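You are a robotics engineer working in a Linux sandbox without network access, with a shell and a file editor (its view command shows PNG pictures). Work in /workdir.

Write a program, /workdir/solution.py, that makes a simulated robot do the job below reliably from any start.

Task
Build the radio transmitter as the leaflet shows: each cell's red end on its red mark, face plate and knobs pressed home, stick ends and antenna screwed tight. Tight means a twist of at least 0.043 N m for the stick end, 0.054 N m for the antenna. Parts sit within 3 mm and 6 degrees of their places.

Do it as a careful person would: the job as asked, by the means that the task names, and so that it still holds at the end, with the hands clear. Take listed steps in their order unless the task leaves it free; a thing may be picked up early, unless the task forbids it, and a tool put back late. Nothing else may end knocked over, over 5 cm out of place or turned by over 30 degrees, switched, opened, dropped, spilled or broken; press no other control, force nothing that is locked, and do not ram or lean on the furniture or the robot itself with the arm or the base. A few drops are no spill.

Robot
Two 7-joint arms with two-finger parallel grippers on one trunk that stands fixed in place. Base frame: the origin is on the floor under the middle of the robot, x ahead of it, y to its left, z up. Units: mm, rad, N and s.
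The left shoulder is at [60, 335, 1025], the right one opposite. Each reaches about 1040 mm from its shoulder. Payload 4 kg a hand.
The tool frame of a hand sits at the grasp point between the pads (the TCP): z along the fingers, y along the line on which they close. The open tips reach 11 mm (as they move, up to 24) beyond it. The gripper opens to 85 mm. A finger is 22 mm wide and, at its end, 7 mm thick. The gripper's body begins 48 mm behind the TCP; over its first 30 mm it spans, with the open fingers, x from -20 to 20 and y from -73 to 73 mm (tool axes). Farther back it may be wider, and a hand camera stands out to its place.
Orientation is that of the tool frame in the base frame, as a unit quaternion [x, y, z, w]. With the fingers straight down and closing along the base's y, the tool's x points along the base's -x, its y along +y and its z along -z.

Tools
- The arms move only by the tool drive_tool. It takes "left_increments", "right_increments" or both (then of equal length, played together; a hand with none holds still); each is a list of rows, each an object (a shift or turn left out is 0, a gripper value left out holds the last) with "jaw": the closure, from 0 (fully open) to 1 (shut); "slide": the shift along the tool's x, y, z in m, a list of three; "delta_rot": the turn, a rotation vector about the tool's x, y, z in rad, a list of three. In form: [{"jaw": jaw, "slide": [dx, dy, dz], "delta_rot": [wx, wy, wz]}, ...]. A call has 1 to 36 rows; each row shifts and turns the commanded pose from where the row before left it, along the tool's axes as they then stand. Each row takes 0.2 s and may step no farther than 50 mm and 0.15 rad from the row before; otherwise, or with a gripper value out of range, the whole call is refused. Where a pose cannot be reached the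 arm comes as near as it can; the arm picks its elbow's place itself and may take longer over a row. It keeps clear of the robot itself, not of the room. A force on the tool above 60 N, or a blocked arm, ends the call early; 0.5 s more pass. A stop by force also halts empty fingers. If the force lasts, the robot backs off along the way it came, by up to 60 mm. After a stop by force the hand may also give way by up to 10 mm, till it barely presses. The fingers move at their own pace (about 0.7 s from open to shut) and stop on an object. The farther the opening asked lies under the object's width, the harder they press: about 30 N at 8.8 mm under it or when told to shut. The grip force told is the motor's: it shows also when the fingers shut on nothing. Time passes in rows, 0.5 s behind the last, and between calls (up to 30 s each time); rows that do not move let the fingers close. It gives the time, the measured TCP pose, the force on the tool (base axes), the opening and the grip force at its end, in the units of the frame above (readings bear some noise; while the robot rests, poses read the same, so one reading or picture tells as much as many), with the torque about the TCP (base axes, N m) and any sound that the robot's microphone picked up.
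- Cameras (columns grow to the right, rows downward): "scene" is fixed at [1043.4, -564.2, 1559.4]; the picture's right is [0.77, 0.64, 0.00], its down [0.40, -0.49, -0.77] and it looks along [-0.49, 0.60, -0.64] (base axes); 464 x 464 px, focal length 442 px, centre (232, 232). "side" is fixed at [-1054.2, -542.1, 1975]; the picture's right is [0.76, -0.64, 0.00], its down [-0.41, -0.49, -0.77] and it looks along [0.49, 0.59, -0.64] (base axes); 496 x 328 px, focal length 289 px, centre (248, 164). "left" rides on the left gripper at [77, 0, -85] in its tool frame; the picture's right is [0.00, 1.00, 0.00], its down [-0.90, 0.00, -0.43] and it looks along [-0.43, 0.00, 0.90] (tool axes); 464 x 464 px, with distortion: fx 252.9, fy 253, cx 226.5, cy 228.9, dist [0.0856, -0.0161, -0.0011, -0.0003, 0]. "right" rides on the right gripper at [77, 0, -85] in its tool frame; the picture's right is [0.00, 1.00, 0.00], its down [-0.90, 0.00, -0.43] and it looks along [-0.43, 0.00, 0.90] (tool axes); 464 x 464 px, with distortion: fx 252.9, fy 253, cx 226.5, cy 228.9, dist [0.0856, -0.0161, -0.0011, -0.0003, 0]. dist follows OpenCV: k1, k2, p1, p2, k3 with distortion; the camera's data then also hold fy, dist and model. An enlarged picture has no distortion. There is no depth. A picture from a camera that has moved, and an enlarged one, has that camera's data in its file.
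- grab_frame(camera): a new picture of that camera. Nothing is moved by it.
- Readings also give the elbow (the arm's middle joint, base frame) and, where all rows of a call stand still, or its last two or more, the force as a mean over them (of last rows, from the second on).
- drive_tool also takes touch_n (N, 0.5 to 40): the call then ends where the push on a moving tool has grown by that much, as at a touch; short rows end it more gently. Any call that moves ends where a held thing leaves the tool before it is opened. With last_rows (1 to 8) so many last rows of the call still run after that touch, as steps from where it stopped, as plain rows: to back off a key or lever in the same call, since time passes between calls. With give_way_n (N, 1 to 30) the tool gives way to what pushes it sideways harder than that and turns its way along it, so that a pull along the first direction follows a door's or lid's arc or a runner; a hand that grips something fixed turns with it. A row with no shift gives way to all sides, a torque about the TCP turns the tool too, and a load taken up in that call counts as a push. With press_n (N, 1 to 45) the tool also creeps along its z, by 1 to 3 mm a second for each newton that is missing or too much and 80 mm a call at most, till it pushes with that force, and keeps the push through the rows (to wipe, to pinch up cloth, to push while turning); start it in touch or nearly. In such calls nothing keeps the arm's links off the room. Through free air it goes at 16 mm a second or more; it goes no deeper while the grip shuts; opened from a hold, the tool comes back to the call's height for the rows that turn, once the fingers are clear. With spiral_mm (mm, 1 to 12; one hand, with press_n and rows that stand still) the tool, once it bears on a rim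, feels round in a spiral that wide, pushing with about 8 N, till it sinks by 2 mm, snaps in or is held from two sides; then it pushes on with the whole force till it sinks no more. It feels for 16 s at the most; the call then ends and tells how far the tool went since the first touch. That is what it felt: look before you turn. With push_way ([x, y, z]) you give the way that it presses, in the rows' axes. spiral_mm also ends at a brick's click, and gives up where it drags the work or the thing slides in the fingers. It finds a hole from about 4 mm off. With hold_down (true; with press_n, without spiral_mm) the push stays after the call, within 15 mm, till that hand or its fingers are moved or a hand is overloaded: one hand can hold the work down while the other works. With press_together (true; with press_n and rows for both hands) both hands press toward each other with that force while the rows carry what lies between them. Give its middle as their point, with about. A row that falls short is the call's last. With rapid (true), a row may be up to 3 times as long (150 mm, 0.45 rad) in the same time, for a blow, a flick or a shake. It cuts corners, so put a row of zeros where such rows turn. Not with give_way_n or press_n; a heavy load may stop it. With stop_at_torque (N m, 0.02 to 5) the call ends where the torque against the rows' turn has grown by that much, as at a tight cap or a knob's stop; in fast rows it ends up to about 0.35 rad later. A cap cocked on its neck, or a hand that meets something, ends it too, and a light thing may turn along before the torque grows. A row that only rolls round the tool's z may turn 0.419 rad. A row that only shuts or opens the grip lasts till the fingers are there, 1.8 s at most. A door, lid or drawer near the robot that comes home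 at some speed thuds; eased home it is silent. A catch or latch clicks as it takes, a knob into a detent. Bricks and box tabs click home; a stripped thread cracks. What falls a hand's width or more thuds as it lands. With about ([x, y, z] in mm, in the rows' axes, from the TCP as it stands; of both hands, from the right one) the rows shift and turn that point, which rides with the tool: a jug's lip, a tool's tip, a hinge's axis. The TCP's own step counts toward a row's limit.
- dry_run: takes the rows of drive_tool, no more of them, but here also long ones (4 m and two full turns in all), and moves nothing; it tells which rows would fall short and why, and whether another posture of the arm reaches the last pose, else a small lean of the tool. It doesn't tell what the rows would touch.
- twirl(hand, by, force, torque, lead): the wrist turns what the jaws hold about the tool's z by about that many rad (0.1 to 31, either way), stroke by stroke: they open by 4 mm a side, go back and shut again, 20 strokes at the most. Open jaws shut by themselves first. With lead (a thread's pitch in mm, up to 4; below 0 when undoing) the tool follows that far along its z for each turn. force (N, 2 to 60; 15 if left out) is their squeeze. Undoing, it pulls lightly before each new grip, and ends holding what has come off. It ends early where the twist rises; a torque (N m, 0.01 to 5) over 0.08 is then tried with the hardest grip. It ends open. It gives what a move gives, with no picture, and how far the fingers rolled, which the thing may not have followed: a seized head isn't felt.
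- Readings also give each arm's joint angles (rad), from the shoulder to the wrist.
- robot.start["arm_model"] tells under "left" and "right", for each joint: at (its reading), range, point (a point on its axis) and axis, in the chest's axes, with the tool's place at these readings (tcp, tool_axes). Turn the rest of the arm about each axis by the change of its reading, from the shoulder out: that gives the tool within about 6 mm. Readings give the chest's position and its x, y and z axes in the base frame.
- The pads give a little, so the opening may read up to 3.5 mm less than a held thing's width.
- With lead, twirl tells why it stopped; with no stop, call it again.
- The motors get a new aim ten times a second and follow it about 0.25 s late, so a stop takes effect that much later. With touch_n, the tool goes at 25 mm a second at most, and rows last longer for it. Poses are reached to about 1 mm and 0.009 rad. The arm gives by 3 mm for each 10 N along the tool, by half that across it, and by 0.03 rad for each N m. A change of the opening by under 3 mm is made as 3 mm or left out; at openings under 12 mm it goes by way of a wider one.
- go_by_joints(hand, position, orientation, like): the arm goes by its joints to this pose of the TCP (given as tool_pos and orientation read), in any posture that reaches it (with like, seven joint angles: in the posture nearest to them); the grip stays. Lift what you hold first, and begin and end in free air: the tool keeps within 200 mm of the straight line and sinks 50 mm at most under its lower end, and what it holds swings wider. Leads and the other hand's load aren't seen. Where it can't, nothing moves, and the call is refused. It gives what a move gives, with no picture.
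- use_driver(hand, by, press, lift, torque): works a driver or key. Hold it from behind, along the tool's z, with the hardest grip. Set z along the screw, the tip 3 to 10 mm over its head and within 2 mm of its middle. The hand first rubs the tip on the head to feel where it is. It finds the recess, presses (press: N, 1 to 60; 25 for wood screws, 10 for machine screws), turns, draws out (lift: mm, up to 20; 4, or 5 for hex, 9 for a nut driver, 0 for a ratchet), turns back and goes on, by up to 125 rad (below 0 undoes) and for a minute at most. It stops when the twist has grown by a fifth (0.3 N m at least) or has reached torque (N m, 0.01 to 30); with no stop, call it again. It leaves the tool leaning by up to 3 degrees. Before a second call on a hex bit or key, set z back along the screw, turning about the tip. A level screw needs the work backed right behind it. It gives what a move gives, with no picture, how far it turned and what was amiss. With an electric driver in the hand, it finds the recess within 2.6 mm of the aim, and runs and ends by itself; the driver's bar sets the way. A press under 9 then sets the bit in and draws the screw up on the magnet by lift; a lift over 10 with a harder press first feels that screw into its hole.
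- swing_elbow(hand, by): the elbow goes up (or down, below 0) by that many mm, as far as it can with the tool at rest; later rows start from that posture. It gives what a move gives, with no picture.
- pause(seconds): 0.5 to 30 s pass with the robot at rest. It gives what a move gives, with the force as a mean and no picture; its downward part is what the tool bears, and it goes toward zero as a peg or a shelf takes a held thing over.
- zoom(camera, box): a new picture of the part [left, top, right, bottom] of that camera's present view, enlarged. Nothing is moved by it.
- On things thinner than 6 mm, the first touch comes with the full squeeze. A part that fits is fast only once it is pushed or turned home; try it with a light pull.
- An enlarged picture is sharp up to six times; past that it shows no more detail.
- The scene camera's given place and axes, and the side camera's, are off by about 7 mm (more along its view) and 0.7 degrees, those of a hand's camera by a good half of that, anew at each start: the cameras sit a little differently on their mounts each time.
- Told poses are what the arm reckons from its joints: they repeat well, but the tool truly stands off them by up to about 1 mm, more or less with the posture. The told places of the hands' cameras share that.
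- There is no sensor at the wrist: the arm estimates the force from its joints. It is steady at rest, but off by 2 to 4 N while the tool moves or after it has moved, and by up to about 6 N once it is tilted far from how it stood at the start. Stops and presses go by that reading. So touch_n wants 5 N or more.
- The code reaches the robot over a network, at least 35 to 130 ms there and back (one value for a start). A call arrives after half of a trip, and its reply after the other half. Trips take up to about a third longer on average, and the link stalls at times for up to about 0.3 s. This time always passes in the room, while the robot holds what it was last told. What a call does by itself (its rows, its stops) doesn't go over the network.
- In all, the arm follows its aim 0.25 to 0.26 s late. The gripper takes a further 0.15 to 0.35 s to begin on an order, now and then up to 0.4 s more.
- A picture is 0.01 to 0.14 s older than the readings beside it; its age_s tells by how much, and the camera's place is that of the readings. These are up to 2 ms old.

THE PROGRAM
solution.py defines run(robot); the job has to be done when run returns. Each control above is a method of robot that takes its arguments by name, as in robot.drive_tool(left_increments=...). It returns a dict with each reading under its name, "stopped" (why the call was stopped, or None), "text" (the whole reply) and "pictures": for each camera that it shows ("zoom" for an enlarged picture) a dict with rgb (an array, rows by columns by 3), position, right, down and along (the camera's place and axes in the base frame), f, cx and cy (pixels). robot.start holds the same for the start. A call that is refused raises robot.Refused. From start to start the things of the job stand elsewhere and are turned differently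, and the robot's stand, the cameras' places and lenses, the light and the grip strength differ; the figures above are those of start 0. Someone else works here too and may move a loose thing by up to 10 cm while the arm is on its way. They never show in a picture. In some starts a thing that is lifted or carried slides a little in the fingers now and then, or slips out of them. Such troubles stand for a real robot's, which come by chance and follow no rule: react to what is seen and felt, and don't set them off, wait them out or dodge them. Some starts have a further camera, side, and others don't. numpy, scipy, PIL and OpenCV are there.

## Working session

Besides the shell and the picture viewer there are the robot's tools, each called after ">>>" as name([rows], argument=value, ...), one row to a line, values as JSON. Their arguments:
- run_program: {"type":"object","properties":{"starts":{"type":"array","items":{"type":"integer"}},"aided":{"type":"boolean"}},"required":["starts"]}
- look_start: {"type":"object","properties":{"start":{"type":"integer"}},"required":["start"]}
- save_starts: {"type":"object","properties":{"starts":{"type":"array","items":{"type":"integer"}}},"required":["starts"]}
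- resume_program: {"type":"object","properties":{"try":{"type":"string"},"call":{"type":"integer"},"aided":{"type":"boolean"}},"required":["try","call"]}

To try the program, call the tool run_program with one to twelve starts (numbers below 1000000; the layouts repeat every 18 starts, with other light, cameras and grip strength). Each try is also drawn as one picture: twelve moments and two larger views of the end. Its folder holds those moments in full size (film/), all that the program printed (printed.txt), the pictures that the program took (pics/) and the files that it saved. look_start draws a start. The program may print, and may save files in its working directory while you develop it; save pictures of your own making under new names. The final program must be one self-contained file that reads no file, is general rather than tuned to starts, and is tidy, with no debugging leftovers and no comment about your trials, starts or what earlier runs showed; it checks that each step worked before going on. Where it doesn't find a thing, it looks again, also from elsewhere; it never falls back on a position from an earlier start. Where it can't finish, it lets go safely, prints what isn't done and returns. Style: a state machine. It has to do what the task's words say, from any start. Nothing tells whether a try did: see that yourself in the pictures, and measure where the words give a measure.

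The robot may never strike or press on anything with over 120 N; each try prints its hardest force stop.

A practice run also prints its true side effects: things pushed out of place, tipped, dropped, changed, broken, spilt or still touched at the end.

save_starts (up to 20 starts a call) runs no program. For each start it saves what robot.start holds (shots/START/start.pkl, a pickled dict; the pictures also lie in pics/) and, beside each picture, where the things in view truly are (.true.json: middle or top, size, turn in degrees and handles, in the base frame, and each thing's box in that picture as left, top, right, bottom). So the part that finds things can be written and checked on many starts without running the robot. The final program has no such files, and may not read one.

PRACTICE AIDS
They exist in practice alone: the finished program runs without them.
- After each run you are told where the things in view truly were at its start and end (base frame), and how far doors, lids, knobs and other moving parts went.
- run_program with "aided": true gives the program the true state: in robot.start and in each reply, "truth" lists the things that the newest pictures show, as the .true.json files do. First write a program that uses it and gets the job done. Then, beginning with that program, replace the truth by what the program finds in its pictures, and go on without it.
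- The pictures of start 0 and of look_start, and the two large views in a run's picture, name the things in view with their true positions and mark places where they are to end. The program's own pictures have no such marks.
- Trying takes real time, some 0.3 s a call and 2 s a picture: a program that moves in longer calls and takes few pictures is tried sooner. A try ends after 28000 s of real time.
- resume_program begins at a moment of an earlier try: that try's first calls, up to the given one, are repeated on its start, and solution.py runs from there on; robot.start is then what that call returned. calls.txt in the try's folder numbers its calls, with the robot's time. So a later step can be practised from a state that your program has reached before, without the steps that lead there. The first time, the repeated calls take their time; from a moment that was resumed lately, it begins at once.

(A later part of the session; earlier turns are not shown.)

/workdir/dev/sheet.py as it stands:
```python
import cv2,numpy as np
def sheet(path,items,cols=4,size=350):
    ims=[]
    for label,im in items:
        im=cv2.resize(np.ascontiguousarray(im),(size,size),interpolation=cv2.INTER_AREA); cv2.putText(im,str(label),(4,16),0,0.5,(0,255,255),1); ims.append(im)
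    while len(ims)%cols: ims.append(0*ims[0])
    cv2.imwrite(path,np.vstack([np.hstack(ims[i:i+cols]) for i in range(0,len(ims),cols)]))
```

View /workdir/v/a.png

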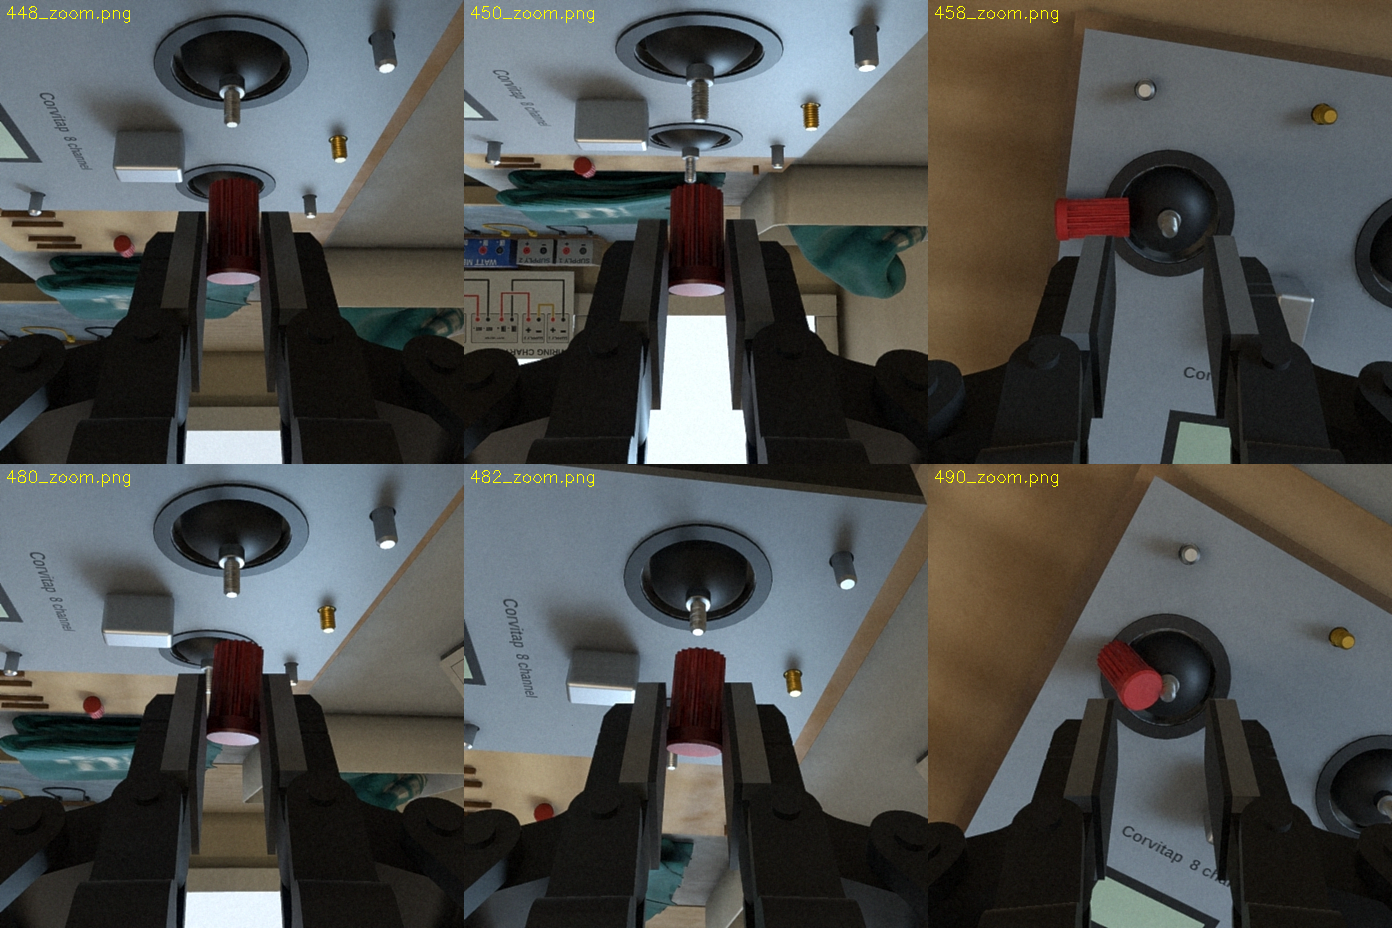

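```bash
cd /workdir && md5sum solution.py bench/final_v7.py && wc -l solution.py && ls && grep -n "def locate_load" -A60 src/h_job.py
```

```text
8b1c3366ad656583d714aa2217bec9d3  solution.py
8b1c3366ad656583d714aa2217bec9d3  bench/final_v7.py
2125 solution.py
__pycache__
bench
dev
pics
runs
shots
solution.py
src
src_v1
src_v2
src_v3
src_v4
src_v5
src_v6
src_v7
start0
v
235:    def locate_load(self, view):
236-        """Finds how the thing sits in the fingers, in which it may have slid or turned."""
237-        crew = self.crew
238-        kind, middle = crew.load.kind, at(crew.hold, crew.load.kind.middle)
239-        murk = cv2.erode(view.map('black'), np.ones((7, 7), np.uint8)) * ('black' in kind.colours)
240-        good = 0.55 if kind is ANTENNA else SURE  # it hardly stands out from the black fingers
241-
242-        def shows(_, local):
243-            return view.shows(local, True) & (view.read(murk, view.pixels(local)) < 0.5)
244-
245-        def attempt(x, z, turn, least):
246-            guess = view.tool @ shift(x, 0, z) @ about(middle, spin(Y, turn)) @ crew.hold
247-            return fit([view], kind.outlines, guess, IN_HAND, axes=view.tool, shows=shows, least=least)
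248-
249-        pose, support = attempt(0, 0, 0, 0)
250-        if support < good:
251-            others = (attempt(*slip, 0.4) for slip in product((-5, 0, 5), (0, 5), (-12, 0, 12)))
252-            pose, support = max((pose, support + 0.15), *others, key=support_of)
253-        if support < good - 0.12:
254-            raise Setback(f'the {kind.name} does not sit in the fingers as it should')
255-        crew.hold = inv(view.tool) @ pose
256-
257-    # ------------------------------------------------------------ handling
258-
259-    def pick(self):
260-        """Looks once more at the thing, takes it and lifts it."""
261-        move, crew = self.move, self.crew
262-        arm, thing, kind = move.arm, move.thing, move.thing.kind
263-        self.target = inv(self.bench.case) @ move.put @ inv(move.take) @ thing.pose
264-        if kind is PLATE:
265-            crew.stand_off(arm, move.put, 80)
266-            self.locate_case(arm.picture(self.seat[:3, 3], 230))
267-        crew.stand_off(arm, move.take, 45)
268-        view = arm.picture(thing.middle, frame_size(kind))
269-        pose, support = refit(view, kind.outlines, thing.pose, NEARBY, self.bench.sight(self.bench.floor(thing)))
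270-        if support < 0.5:
271-            self.lose(thing)
272-        move.take, thing.pose = pose @ inv(thing.pose) @ move.take, pose
273-        hover, opening = self.planner(thing).hover(pose, move.take, move.width), move.width + 2 * move.gap
274-        crew.travel(arm, hover, opening)
275-        if arm.go(move.take, 4, touch_n=7):
276-            arm.go(move.take, 2, touch_n=7)
277-        if arm.pose[2, 3] < move.take[2, 3] + 3.5:
278-            arm.grip(0)
279-        if not arm.holds(move.width) or arm.width > opening - 2:
280-            arm.follow([opening + 3] + line(arm.aim, hover))
281-            raise Setback(f'the fingers did not close on the {kind.name}')
282-        error = (inv(arm.pose) @ move.take)[:3, 3]
283-        crew.load, crew.hold = thing, shift(error * [1, 0, 1]) @ inv(move.take) @ pose
284-        self.step.fastened = False
285-        arm.go(hover, 12)
286-        return State.CARRY
287-
288-    def put_pose(self):
289-        """The tool pose that brings the held thing to where it is meant to go."""
290-        return self.bench.case @ self.target @ inv(self.crew.hold)
291-
292-    def carry(self):
293-        """Takes the thing over its place, and corrects for what the camera shows there."""
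294-        move, crew = self.move, self.crew
295-        arm, kind, planner = move.arm, move.thing.kind, self.planner(move.thing)
```

```bash
cd /workdir && cat dev/t62.py; echo ------; cat dev/t63.py; echo ------; cat dev/t56.py; echo -----; cat dev/lib.py | head -80
```

```text
import re,glob,numpy as np
for f in sorted(glob.glob('/workdir/runs/0[23]*/log.txt')):
    if f[14:17]<'024': continue
    grp=[]; hdr=''
    for l in open(f).read().split('\n')+['']:
        m=re.match(r'   fit attempt (.*) sup ([\d.]+) d\[(.*?)\] r\[(.*?)\] ?(?:TRUE d\[(.*?)\] y(\S+) t(\S+))?',l)
        if m: grp.append((m[1],float(m[2]),np.linalg.norm([float(x) for x in m[5].split()]) if m[5] else np.nan,m[7])); continue
        if len(grp)>1:
            b=max(range(1,len(grp)),key=lambda i:grp[i][1])
            print(f[14:26],hdr,'%-14s nominal %.2f err %.1f t%s | alt#%d %.2f err %.1f %s'%(*grp[0],b,*grp[b][1:3],'TAKEN' if grp[b][1]>grp[0][1]+0.15 else ''),l.strip()[:50] if 'SETBACK' in l else '')
        grp=[]
        if l.startswith('CARRY'): hdr=l.split()[1]
------
exec(open('/workdir/dev/lib.py').read())
name=sys.argv[1]
E=[e for e in pickle.load(open('/workdir/bench/load.pkl','rb')) if e['kind']==name]
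rows=[]
for e in E:
    v=unpack(e['view']); k=KINDS[name]; pose=v.tool@e['hold']
    murk = cv2.erode(v.map('black'), np.ones((7, 7), np.uint8))*('black' in k.colours)
    sh=lambda _,local: v.shows(local, True) & (v.read(murk, v.pixels(local)) < 0.5)
    p,s=fit([v],k.outlines,pose,IN_HAND,axes=v.tool,shows=sh)
    im=show(v,k.outlines,p,sh,3); c=((v.project(at(p,k.middle)[None])[0]+.5)*3).astype(int); h=int(sys.argv[2])
    rows.append((s,'%s %d %.2f'%(e['run'][:3]+e['run'][9:],e['call'],s),im[max(c[1]-h,0):c[1]+h,max(c[0]-h,0):c[0]+h]))
rows.sort(key=lambda r:r[0]); print(len(rows),np.percentile([r[0] for r in rows],[5,25,50,75,95]))
sheet('/workdir/v/a.png',[r[1:] for r in rows[:16]+rows[-4:]],5,300)
------
# builds bench/load.pkl: in-hand views with the hold that the pick gave
exec(open('/workdir/dev/lib.py').read())
import re
out=[]
for d in sorted(glob.glob('/workdir/runs/0[23][3-8]_start*')):
    try: f=open(d+'/rec.pkl','rb')
    except OSError: continue
    start=pickle.load(f); R=[None]
    while True:
        try: R.append(pickle.load(f))
        except EOFError: break
    log=open(d+'/log.txt').read(); H=list(harvest(d.split('/')[-1],'inspect')) or list(entries('i'+d.split('/')[-1]))
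    def tp(r,side): return frame(Rotation.from_quat(r[side+'_orientation']).as_matrix(),r[side+'_tool_pos'])
    arms={}
    for e in H:
        v=e['views'][-1]; side=v['side']
        if side not in arms and R[e['call']][0]=='zoom':
            told=inv(tp(start,side))@camera_pose(start['pictures'][side])
            off=(v['tool']-camera_pose(R[e['call']][1]['pictures']['zoom'])@inv(told))[:3,3]
            if norm(off)<5: arms[side]=(told,off,v['mount'],v['balance'])
    for m in re.finditer(r'move (.*) (left|right) w(\d+).*\nPICK #(\d+).*\n((?: .*\n)*)CARRY #(\d+).*\n((?: .*\n)*)(\w+) #(\d+)',log):
        name,side,n0,n,n1=m[1],m[2],int(m[4]),int(m[6]),int(m[9])
        if side not in arms: continue
        c=[e for e in H if e['call']<=n0 and e['kind']==name]
        if not c: continue
        k=KINDS[name]; pose=c[-1]['res'][0][1]
        p=re.search(r'fit pick .* d\[(.*?)\] r\[(.*?)\]',m[5]); dd,rr=(np.array(p[i].split(),float) for i in(1,2))
        cen=at(pose,np.vstack([o.points for o in k.outlines]).mean(0)); pose=shift(dd)@about(cen,spin(rr,1))@pose
        told,off,mount,bal=arms[side]
        grip=shift(off)@tp(R[n-1][1],side); hold=inv(grip)@pose
        axis_pt=at(hold,[*k.solids[-1].mean(0)[:2],0]); 
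        if k.turns==ROUND and abs(hold[1,2])<0.5:
            hold=swing(hold[:3,2],hold[:3,2]*[1,0,1])@shift(-at(hold,k.middle))@hold; hold=shift(at(inv(grip)@pose,k.middle)*[1,0,1])@hold
        for i in range(n+1,n1+1):
            if R[i][0]=='zoom':
                r=R[i][1]; pic=r['pictures']['zoom']
                v=dict(rgb=pic['rgb'],tool=shift(off)@camera_pose(pic)@inv(told),f=pic['f'],centre=np.array([pic['cx'],pic['cy']])-0.5,width=R[n][1][side+'_width'],mount=mount,balance=bal,side=side)
                out.append(dict(run=d.split('/')[-1],call=i,kind=name,hold=hold,view=v,truth=r.get('truth') or [],next=m[8])); break
    print(d,len(out))
pickle.dump(out,open('/workdir/bench/load.pkl','wb'))
-----
import glob,pickle,types,sys
for f in sorted(glob.glob('/workdir/src/*.py')): exec(compile(open(f).read(),f,'exec'),globals())
sys.path.insert(0,'/workdir/dev')
from sheet import sheet
np.set_printoptions(precision=2, suppress=True, linewidth=220)
KINDS={k.name:k for k in SMALL_KINDS+(PLATE,)}
def unpack(d):
    v=View.__new__(View); v.arm=types.SimpleNamespace(mount=d['mount'],balance=d['balance'],side=d['side'])
    v.rgb=cv2.imdecode(d['rgb'],1).astype(np.float32); v.tool,v.f,v.centre,v.width=d['tool'],d['f'],d['centre'],d['width']; v.maps,v.hands={},{}
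    return v
def entries(pat='023*'):
    for f in sorted(glob.glob('/workdir/bench/h2_%s.pkl'%pat)):
        for e in pickle.load(open(f,'rb')):
            e['run']=f.split('start')[1][:-4]; yield e
def harvest(pat,who):
    for f in sorted(glob.glob('/workdir/runs/%s/harvest.pkl'%pat)):
        out={}
        with open(f,'rb') as g:
            while True:
                try: e=pickle.load(g)
                except EOFError: break
                e['run']=f.split('/')[-2]
                if e['who']==who: out[e['call'] if who=='inspect' else len(out)]=e
        yield from out.values()
def bench_of(e):
    b=Bench(e['board']); b.case=e['case']; load=None
    for n,p,fit_,held in e['things']:
        t=Thing(KINDS[n],p,fit_); b.things.append(t)
        if held: load=t
    return b,load
def truth(e,name,near=None):
    c=[t for t in e['truth'] if name in t['name']]
    return c and (c[0] if near is None else min(c,key=lambda t:norm(t['centre']-near)))
def show(v,outlines=(),pose=None,shows=None,k=1.5):
    im=cv2.resize(np.ascontiguousarray((255*(v.rgb/255)**0.8).astype(np.uint8)[:,:,::-1]),None,fx=k,fy=k,interpolation=cv2.INTER_CUBIC)
    if outlines:
        for _,P,px,n in trace(v,outlines,inv(v.camera)@pose,shows or View.shows)[0]:
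            for p in px: cv2.circle(im,tuple(((p+0.5)*k*16-8).astype(int).tolist()),18,(0,255,255),-1,cv2.LINE_AA,4)
    return im
class FR:
    def __init__(s): s.start=pickle.load(open('/workdir/shots/0/start.pkl','rb'))
def td(t): return 'lean%.0f%s r%.0f'%(angle_between(t[:3,2],-Z),'f' if t[2,0]>0.05 else 'n' if t[2,0]<-0.05 else '',np.degrees(np.arcsin(abs(t[2,1]))))
def case_of(name):
    e=pickle.load(open('/workdir/bench/p_%s.pkl'%name,'rb')); b,thing=bench_of(e); R=FR()
    return [Arm(R,s) for s in('left','right')],b,thing,e['seat']
def md(m): return '%s %s w%d g%.1f %s>%s c%.1f seat=%s put%s'%(m.thing.kind.name,m.arm.side[0],m.width,m.gap,td(m.take),td(m.put),m.cost,m.to_seat,np.round(m.put[:3,3]))
```

```bash
cd /workdir && cat src/b_view.py
```

```text
# ---------------------------------------------------------------- pictures

PIXELS = 464
VIEW_SLACK = 0.35  # how far the told places of two pictures may disagree
WOOD = np.array([1.265, 1.0, 0.72])  # the colour that the pictures of the board are balanced to
# weights of red, green and blue; an edge of the shade 'either' may rise or fall
SHADES = {'pale': (0, 0, 1), 'cool': (-1, 0.75, 0), 'dark': (-1, 0, 0), 'dim': (0, 0, -1), 'either': (0.6, 0.4, 0)}
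# hue and its tolerance (degrees), least saturation
COLOURS = {'red': (-2, 17, 0.36), 'orange': (17, 8, 0.5), 'yellow': (47, 13, 0.6), 'green': (125, 40, 0.25),
           'teal': (183, 32, 0.2), 'blue': (227, 25, 0.33)}


def camera_pose(picture):
    u, _, vt = np.linalg.svd(np.c_[picture['right'], picture['down'], picture['along']])
    return frame(u @ vt, picture['position'])


def ramp(values, middle, half):
    """Rises from 0 to 1 within so much to either side of the middle."""
    return np.clip(0.5 + (values - middle) / (2 * half), 0, 1)


def likeness(rgb, name):
    """How much each pixel looks like this shade or colour."""
    if name in SHADES:
        return rgb @ np.float32(SHADES[name])
    hue, saturation, value = cv2.split(cv2.cvtColor(rgb.astype(np.float32), cv2.COLOR_RGB2HSV))
    if name == 'black':
        return ramp(-value, -0.5, 0.15)
    if name == 'white':
        return ramp(value, 1.25, 0.45) * ramp(-saturation, -0.26, 0.08)
    middle, spread, least = COLOURS[name]
    vivid = ramp(value * saturation, 0.28, 0.22) if name == 'green' else 1  # the case's floor is a dull green
    return vivid * ramp(value, 0.2, 0.08) * ramp(saturation, least, 0.12) \
        * ramp(-abs((hue - middle + 180) % 360 - 180), -spread, 0.4 * spread)


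class View:
    """A picture of a hand's camera."""

    def __init__(self, arm, picture):
        self.arm, self.width = arm, arm.width
        self.tool = shift(arm.offset) @ camera_pose(picture) @ inv(arm.told_mount)
        self.rgb = picture['rgb'].astype(np.float32)
        self.f, self.centre = picture['f'], np.array([picture['cx'], picture['cy']]) - 0.5
        self.maps, self.hands = {}, {}

    @property
    def camera(self):
        return self.tool @ self.arm.mount

    def pixels(self, local):
        """The pixels of points in the camera's frame."""
        return self.f * local[..., :2] / np.maximum(local[..., 2:], 1) + self.centre

    def project(self, points):
        """The pixels of points in the base frame."""
        return self.pixels(moved(inv(self.camera), points))

    def ground(self, pixel, height):
        """The point at this height that the pixel shows."""
        ray, eye = self.camera[:3, :3] @ np.r_[(pixel - self.centre) / self.f, 1], self.camera[:3, 3]
        return eye + ray * (height - eye[2]) / ray[2]

    def map(self, name):
        """The likeness of each pixel to this shade or colour."""
        if name not in self.maps:
            self.maps[name] = likeness(cv2.GaussianBlur(self.rgb, (0, 0), 0.7) * self.arm.balance, name)
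        return self.maps[name]

    def read(self, image, pixels):
        return map_coordinates(image, [pixels[..., 1], pixels[..., 0]], order=1, cval=np.nan)

    def colours(self, points):
        return np.stack([self.read(self.rgb[..., i], self.project(points)) for i in range(3)], -1)

    def stencil(self, solids, margin=0):
        """The pixels that these convex solids (in the camera's frame) cover."""
        mask = np.zeros((PIXELS, PIXELS), np.uint8)
        for solid in solids:
            hull = cv2.convexHull(np.clip(self.pixels(solid) * 8, -3e4, 3e4).astype(np.int32))
            cv2.fillConvexPoly(mask, hull, 1, shift=3)
        return cv2.dilate(mask, np.ones((2 * margin + 1,) * 2, np.uint8)).astype(np.float32)

    def hand(self, held=False):
        """The pixels that the hand hides; of a held thing, the fingers' inner faces hide nothing."""
        if held not in self.hands:
            tip, half = tip_length(self.width) - 3.5, self.width / 2
            solids = [corners((10 if held else -11, 11), (half, half + 7), (tip - 35, tip)),
                      corners((-8, 8), (half + 7, half + 13), (tip - 40, tip - 8)),
                      corners((-18, 18), (half + 1, half + 16), (-70, tip - 44))]
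            solids += [solid * [1, -1, 1] for solid in solids] + [corners((-36, 36), (-45, 45), (-95, -64))]
            self.hands[held] = self.stencil([moved(inv(self.arm.mount), solid) for solid in solids], 2)
        return self.hands[held]

    def shows(self, local, held=False):
        """Whether these points (in the camera's frame) are in the picture and not behind the hand."""
        return self.read(self.hand(held), self.pixels(local)) < 0.5

    def edges(self, name, pixels, normals, reach):
        """Where the map drops most along each normal, and whether that is a clear edge."""
        steps = np.arange(-int(reach) - 4, int(reach) + 5)
        across = pixels[:, None] + steps[:, None] * normals[:, None]
        looks = ('either', 'pale') if name == 'either' else (name,)
        profiles = [self.read(self.map(look), across) for look in looks]
        drops = np.nan_to_num(-gaussian_filter1d(profiles, 1.0, axis=2, order=1))
        drops = norm(drops, axis=0) if name == 'either' else drops[0]
        peaks = (drops[:, 1:-1] >= drops[:, :-2]) & (drops[:, 1:-1] >= drops[:, 2:]) & (abs(steps[1:-1]) <= reach)
        scores = peaks * drops[:, 1:-1] * np.exp(-(steps[1:-1] / reach) ** 2)
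        best, rows = scores.argmax(1) + 1, np.arange(len(pixels))
        before, peak, after = (drops[rows, best + i] for i in (-1, 0, 1))
        offsets = steps[best] + 0.5 * (before - after) / np.minimum(before - 2 * peak + after, -1e-6)
        clear = (scores.max(1) > 0) & (peak > (0.015 if name in SHADES else 0.06))
        return pixels + offsets[:, None] * normals, clear


# ---------------------------------------------------------------- fitting models to pictures

score_of, support_of = itemgetter(0), itemgetter(1)  # of what a search gives, and of what a fit gives


@dataclass
class Outline:
    """A convex solid, or a flat patch that faces one way, and the map that is high inside of it."""
    points: np.ndarray
    look: str
    facing: np.ndarray = None
    keep: object = lambda points: np.ones(len(points), bool)  # which of its points make an edge
    rough: float = 0.2                                        # how far the true edge may stray from it


def places_along(loop, count):
    """Evenly spaced places along a closed loop: the side that each lies on, and how far along it."""
    arc = np.r_[0, np.cumsum(norm(np.roll(loop, -1, 0) - loop, axis=1))]
    places = np.interp((np.arange(count) + 0.5) * arc[-1] / count, arc, np.arange(len(arc)))
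    return places.astype(int), places[:, None] % 1


def hides(solid, other, eye):
    """Whether a solid hides an outline that is stacked with it along z; solids of one look merge."""
    low, high, level = solid.points[:, 2].min(), solid.points[:, 2].max(), other.points[:, 2].mean()
    return level < low < eye[2] or eye[2] < high < level or (other.facing is None and other.look == solid.look)


def trace(view, outlines, to_camera, shows):
    """Points along the outlines where the view shows them, their outward normals, and how many there are in all."""
    eye, traces, total = inv(to_camera)[:3, 3], [], 0
    masks = [None if o.facing is not None or len(outlines) == 1 else view.stencil([moved(to_camera, o.points)], 1)
             for o in outlines]
    for outline in outlines:
        if outline.facing is not None and unit(eye - outline.points.mean(0)) @ outline.facing < 0.3:
            continue
        pixels = view.pixels(moved(to_camera, outline.points))
        order = cv2.convexHull(pixels.astype(np.float32), returnPoints=False)[:, 0]
        sides, shares = places_along(pixels[order], int(np.clip(np.ptp(pixels, axis=0).sum() / 3, 16, 80)))
        first, second = order[sides], np.roll(order, -1)[sides]
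        points = outline.points[first] * (1 - shares) + outline.points[second] * shares
        normals = unit(pixels[second] - pixels[first]) @ [[0, -1], [1, 0]]
        pixels = view.pixels(moved(to_camera, points))
        shown = shows(view, moved(to_camera, points)) & outline.keep(points)
        for solid, mask in zip(outlines, masks):
            if mask is not None and solid is not outline and hides(solid, outline, eye):
                shown &= view.read(mask, pixels) < 0.5
        if shown.any():
            traces.append((outline, points[shown], pixels[shown], normals[shown]))
        total += len(points) * (outline.facing is None)
    return traces, total


def align(sights, spread, reaches, least=0):
    """Finds the parameters that lay the outlines on the pictures' edges.

    A sight is a view, its outlines, a function from the parameters to their pose before the camera,
    and a test of what is in sight. The parameters are expected within their spread of zero.
    Gives the parameters, and the share of the outlines in sight that lies on an edge; what is
    missing from the least share that ought to be in sight counts against that.
    """
    x, spread = np.zeros(len(spread)), np.maximum(spread, 1e-4)
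    for reach in reaches:
        found, due = [], 0
        for view, outlines, place, shows in sights:
            traces, total = trace(view, outlines, place(x), shows)
            due += least * total
            if not traces:
                continue
            points, normals = (np.vstack([t[i] for t in traces]) for i in (1, 3))
            scale = view.f / max(moved(place(x), points)[:, 2].mean(), 30)
            edges = [(*view.edges(outline.look, pixels, ways, max(reach * scale, 2)),
                      np.full(len(pixels), max(outline.rough, 0.4 / scale))) for outline, _, pixels, ways in traces]
            found.append((view, place, points, normals / scale, *map(np.concatenate, zip(*edges))))
        if sum(len(f[2]) for f in found) < 12:
            return x, 0.0

        def misses(y):
            return np.concatenate([((view.pixels(moved(place(y), points)) - edges) * normals).sum(1)
                                   for view, place, points, normals, edges, _, _ in found])

        clear, noise = (np.concatenate([f[i] for f in found]) for i in (5, 6))
        miss = misses(x)
        slopes = np.stack([(misses(x + 0.01 * e) - miss) / 0.01 for e in np.eye(len(x))], 1)
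        step = np.zeros(len(x))
        for _ in range(5):
            weights = 0.25 * clear / noise ** 2 / (1 + ((miss + slopes @ step) / np.maximum(reach / 4, noise)) ** 2)
            step = -np.linalg.solve(slopes.T * weights @ slopes + np.diag(spread ** -2.0),
                                    slopes.T * weights @ miss + x / spread ** 2)
        x = x + step
    return x, np.sum(clear & (abs(miss + slopes @ step) < 2.5 * noise)) / max(len(clear), due)


def fit(views, outlines, pose, spread, reaches=(3, 2, 1, 0.7), axes=np.eye(4), shows=View.shows, least=0):
    """The pose near the given one that the views show, and how well it fits (0 to 1).

    The spread is that of the shifts along and the turns (degrees) about the axes, at the model's middle.
    """
    pivot = frame(axes[:3, :3], at(pose, np.vstack([o.points for o in outlines]).mean(0)))
    rest = inv(pivot) @ pose

    def placer(i, base):
        return lambda x: shift(*x[6 + 2 * i:8 + 2 * i], 0) @ base @ nudge(x[:6]) @ rest

    sights = [(view, outlines, placer(i, inv(view.camera) @ pivot), shows) for i, view in enumerate(views)]
    x, support = align(sights, [*spread] + [VIEW_SLACK * (len(views) > 1)] * 2 * len(views), reaches, least)
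    return pivot @ nudge(x[:6]) @ rest, support


def refit(view, outlines, pose, spread, shows):
    """Like fit, but while that is poor it is begun again from places round the pose."""
    best = fit([view], outlines, pose, spread, shows=shows)
    if support_of(best) < 0.85:
        for offset in ring(min(1.5 * spread[0], 4), 0, 6):
            other = fit([view], outlines, shift(offset) @ pose, spread, shows=shows)
            if support_of(other) > support_of(best) + 0.05:
                best = other
    return best


def agreement(view, patches, to_camera, blur):
    """For many poses of flat patches before the camera: how well each follows the picture's edges."""
    scores = np.zeros(len(to_camera))
    blur = max(blur * view.f / np.median(to_camera[:, 2, 3]), 1)
    for patch in patches:
        slope = np.dstack(np.gradient(cv2.GaussianBlur(view.map(patch.look), (0, 0), blur))[::-1]) * blur
        slope = np.pad(slope / (norm(slope, axis=2, keepdims=True) + 0.03), ((1, 1), (1, 1), (0, 0)))
        sides, shares = places_along(patch.points, 16)
        alongs = (np.roll(patch.points, -1, 0) - patch.points)[sides]
        points = patch.points[sides] + shares * alongs
        for point, along in zip(points[patch.keep(points)], alongs[patch.keep(points)]):
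            here, ahead = view.pixels(at(to_camera, point)), view.pixels(at(to_camera, point + unit(along)))
            column, row = np.clip(here + 1.5, 0, PIXELS + 1).astype(int).T
            score = (slope[row, column] * (unit(ahead - here) @ [[0, -1], [1, 0]])).sum(1)
            scores += abs(score) if patch.look == 'either' else score
    return scores


def scatter(pose, xs, ys, zs, turns):
    """The pose, shifted along the base's axes and turned about the vertical in every combination."""
    poses = np.repeat([about(pose[:3, 3], spin(Z, turn)) @ pose for turn in turns], len(xs) * len(ys) * len(zs), 0)
    poses[:, :3, 3] += np.tile(corners(xs, ys, zs), (len(turns), 1))
    return poses


def search(view, patches, base):
    """Where in the whole view pale and dark patches stand, level and on this height: a score and a pose."""
    def band(image):
        return cv2.GaussianBlur(image, (0, 0), 1) - cv2.GaussianBlur(image, (0, 0), 3)

    height = patches[0].points[0, 2]
    ticks = np.arange(-400, 401, 2.0)
    ground = view.ground(view.centre, base + height) + np.dstack(np.meshgrid(ticks, ticks, 0))
    pixels = view.project(ground)
    image = np.tanh(band(np.nan_to_num(view.read(view.map('pale'), pixels), nan=0.6)) / 0.04)
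    image = np.float32(image * (view.read(view.hand(), pixels) < 0.5))
    best = (-np.inf, None)
    for yaw in range(0, 360, 4):
        template = np.full((121, 121), patches[0].look == 'dark', np.float32)
        for patch in patches:
            cells = (moved(spin(Z, yaw), patch.points)[:, :2] / 2 + 60) * 8
            cv2.fillConvexPoly(template, cells.astype(np.int32), float(patch.look == 'pale'), shift=3)
        template = band(template)
        scores = cv2.matchTemplate(image, template / abs(template).sum(), cv2.TM_CCORR)
        _, score, _, (column, row) = cv2.minMaxLoc(scores)
        if score > best[0]:
            best = (score, shift(ground[row + 60, column + 60] - height * Z) @ spin(Z, yaw))
    return best
```

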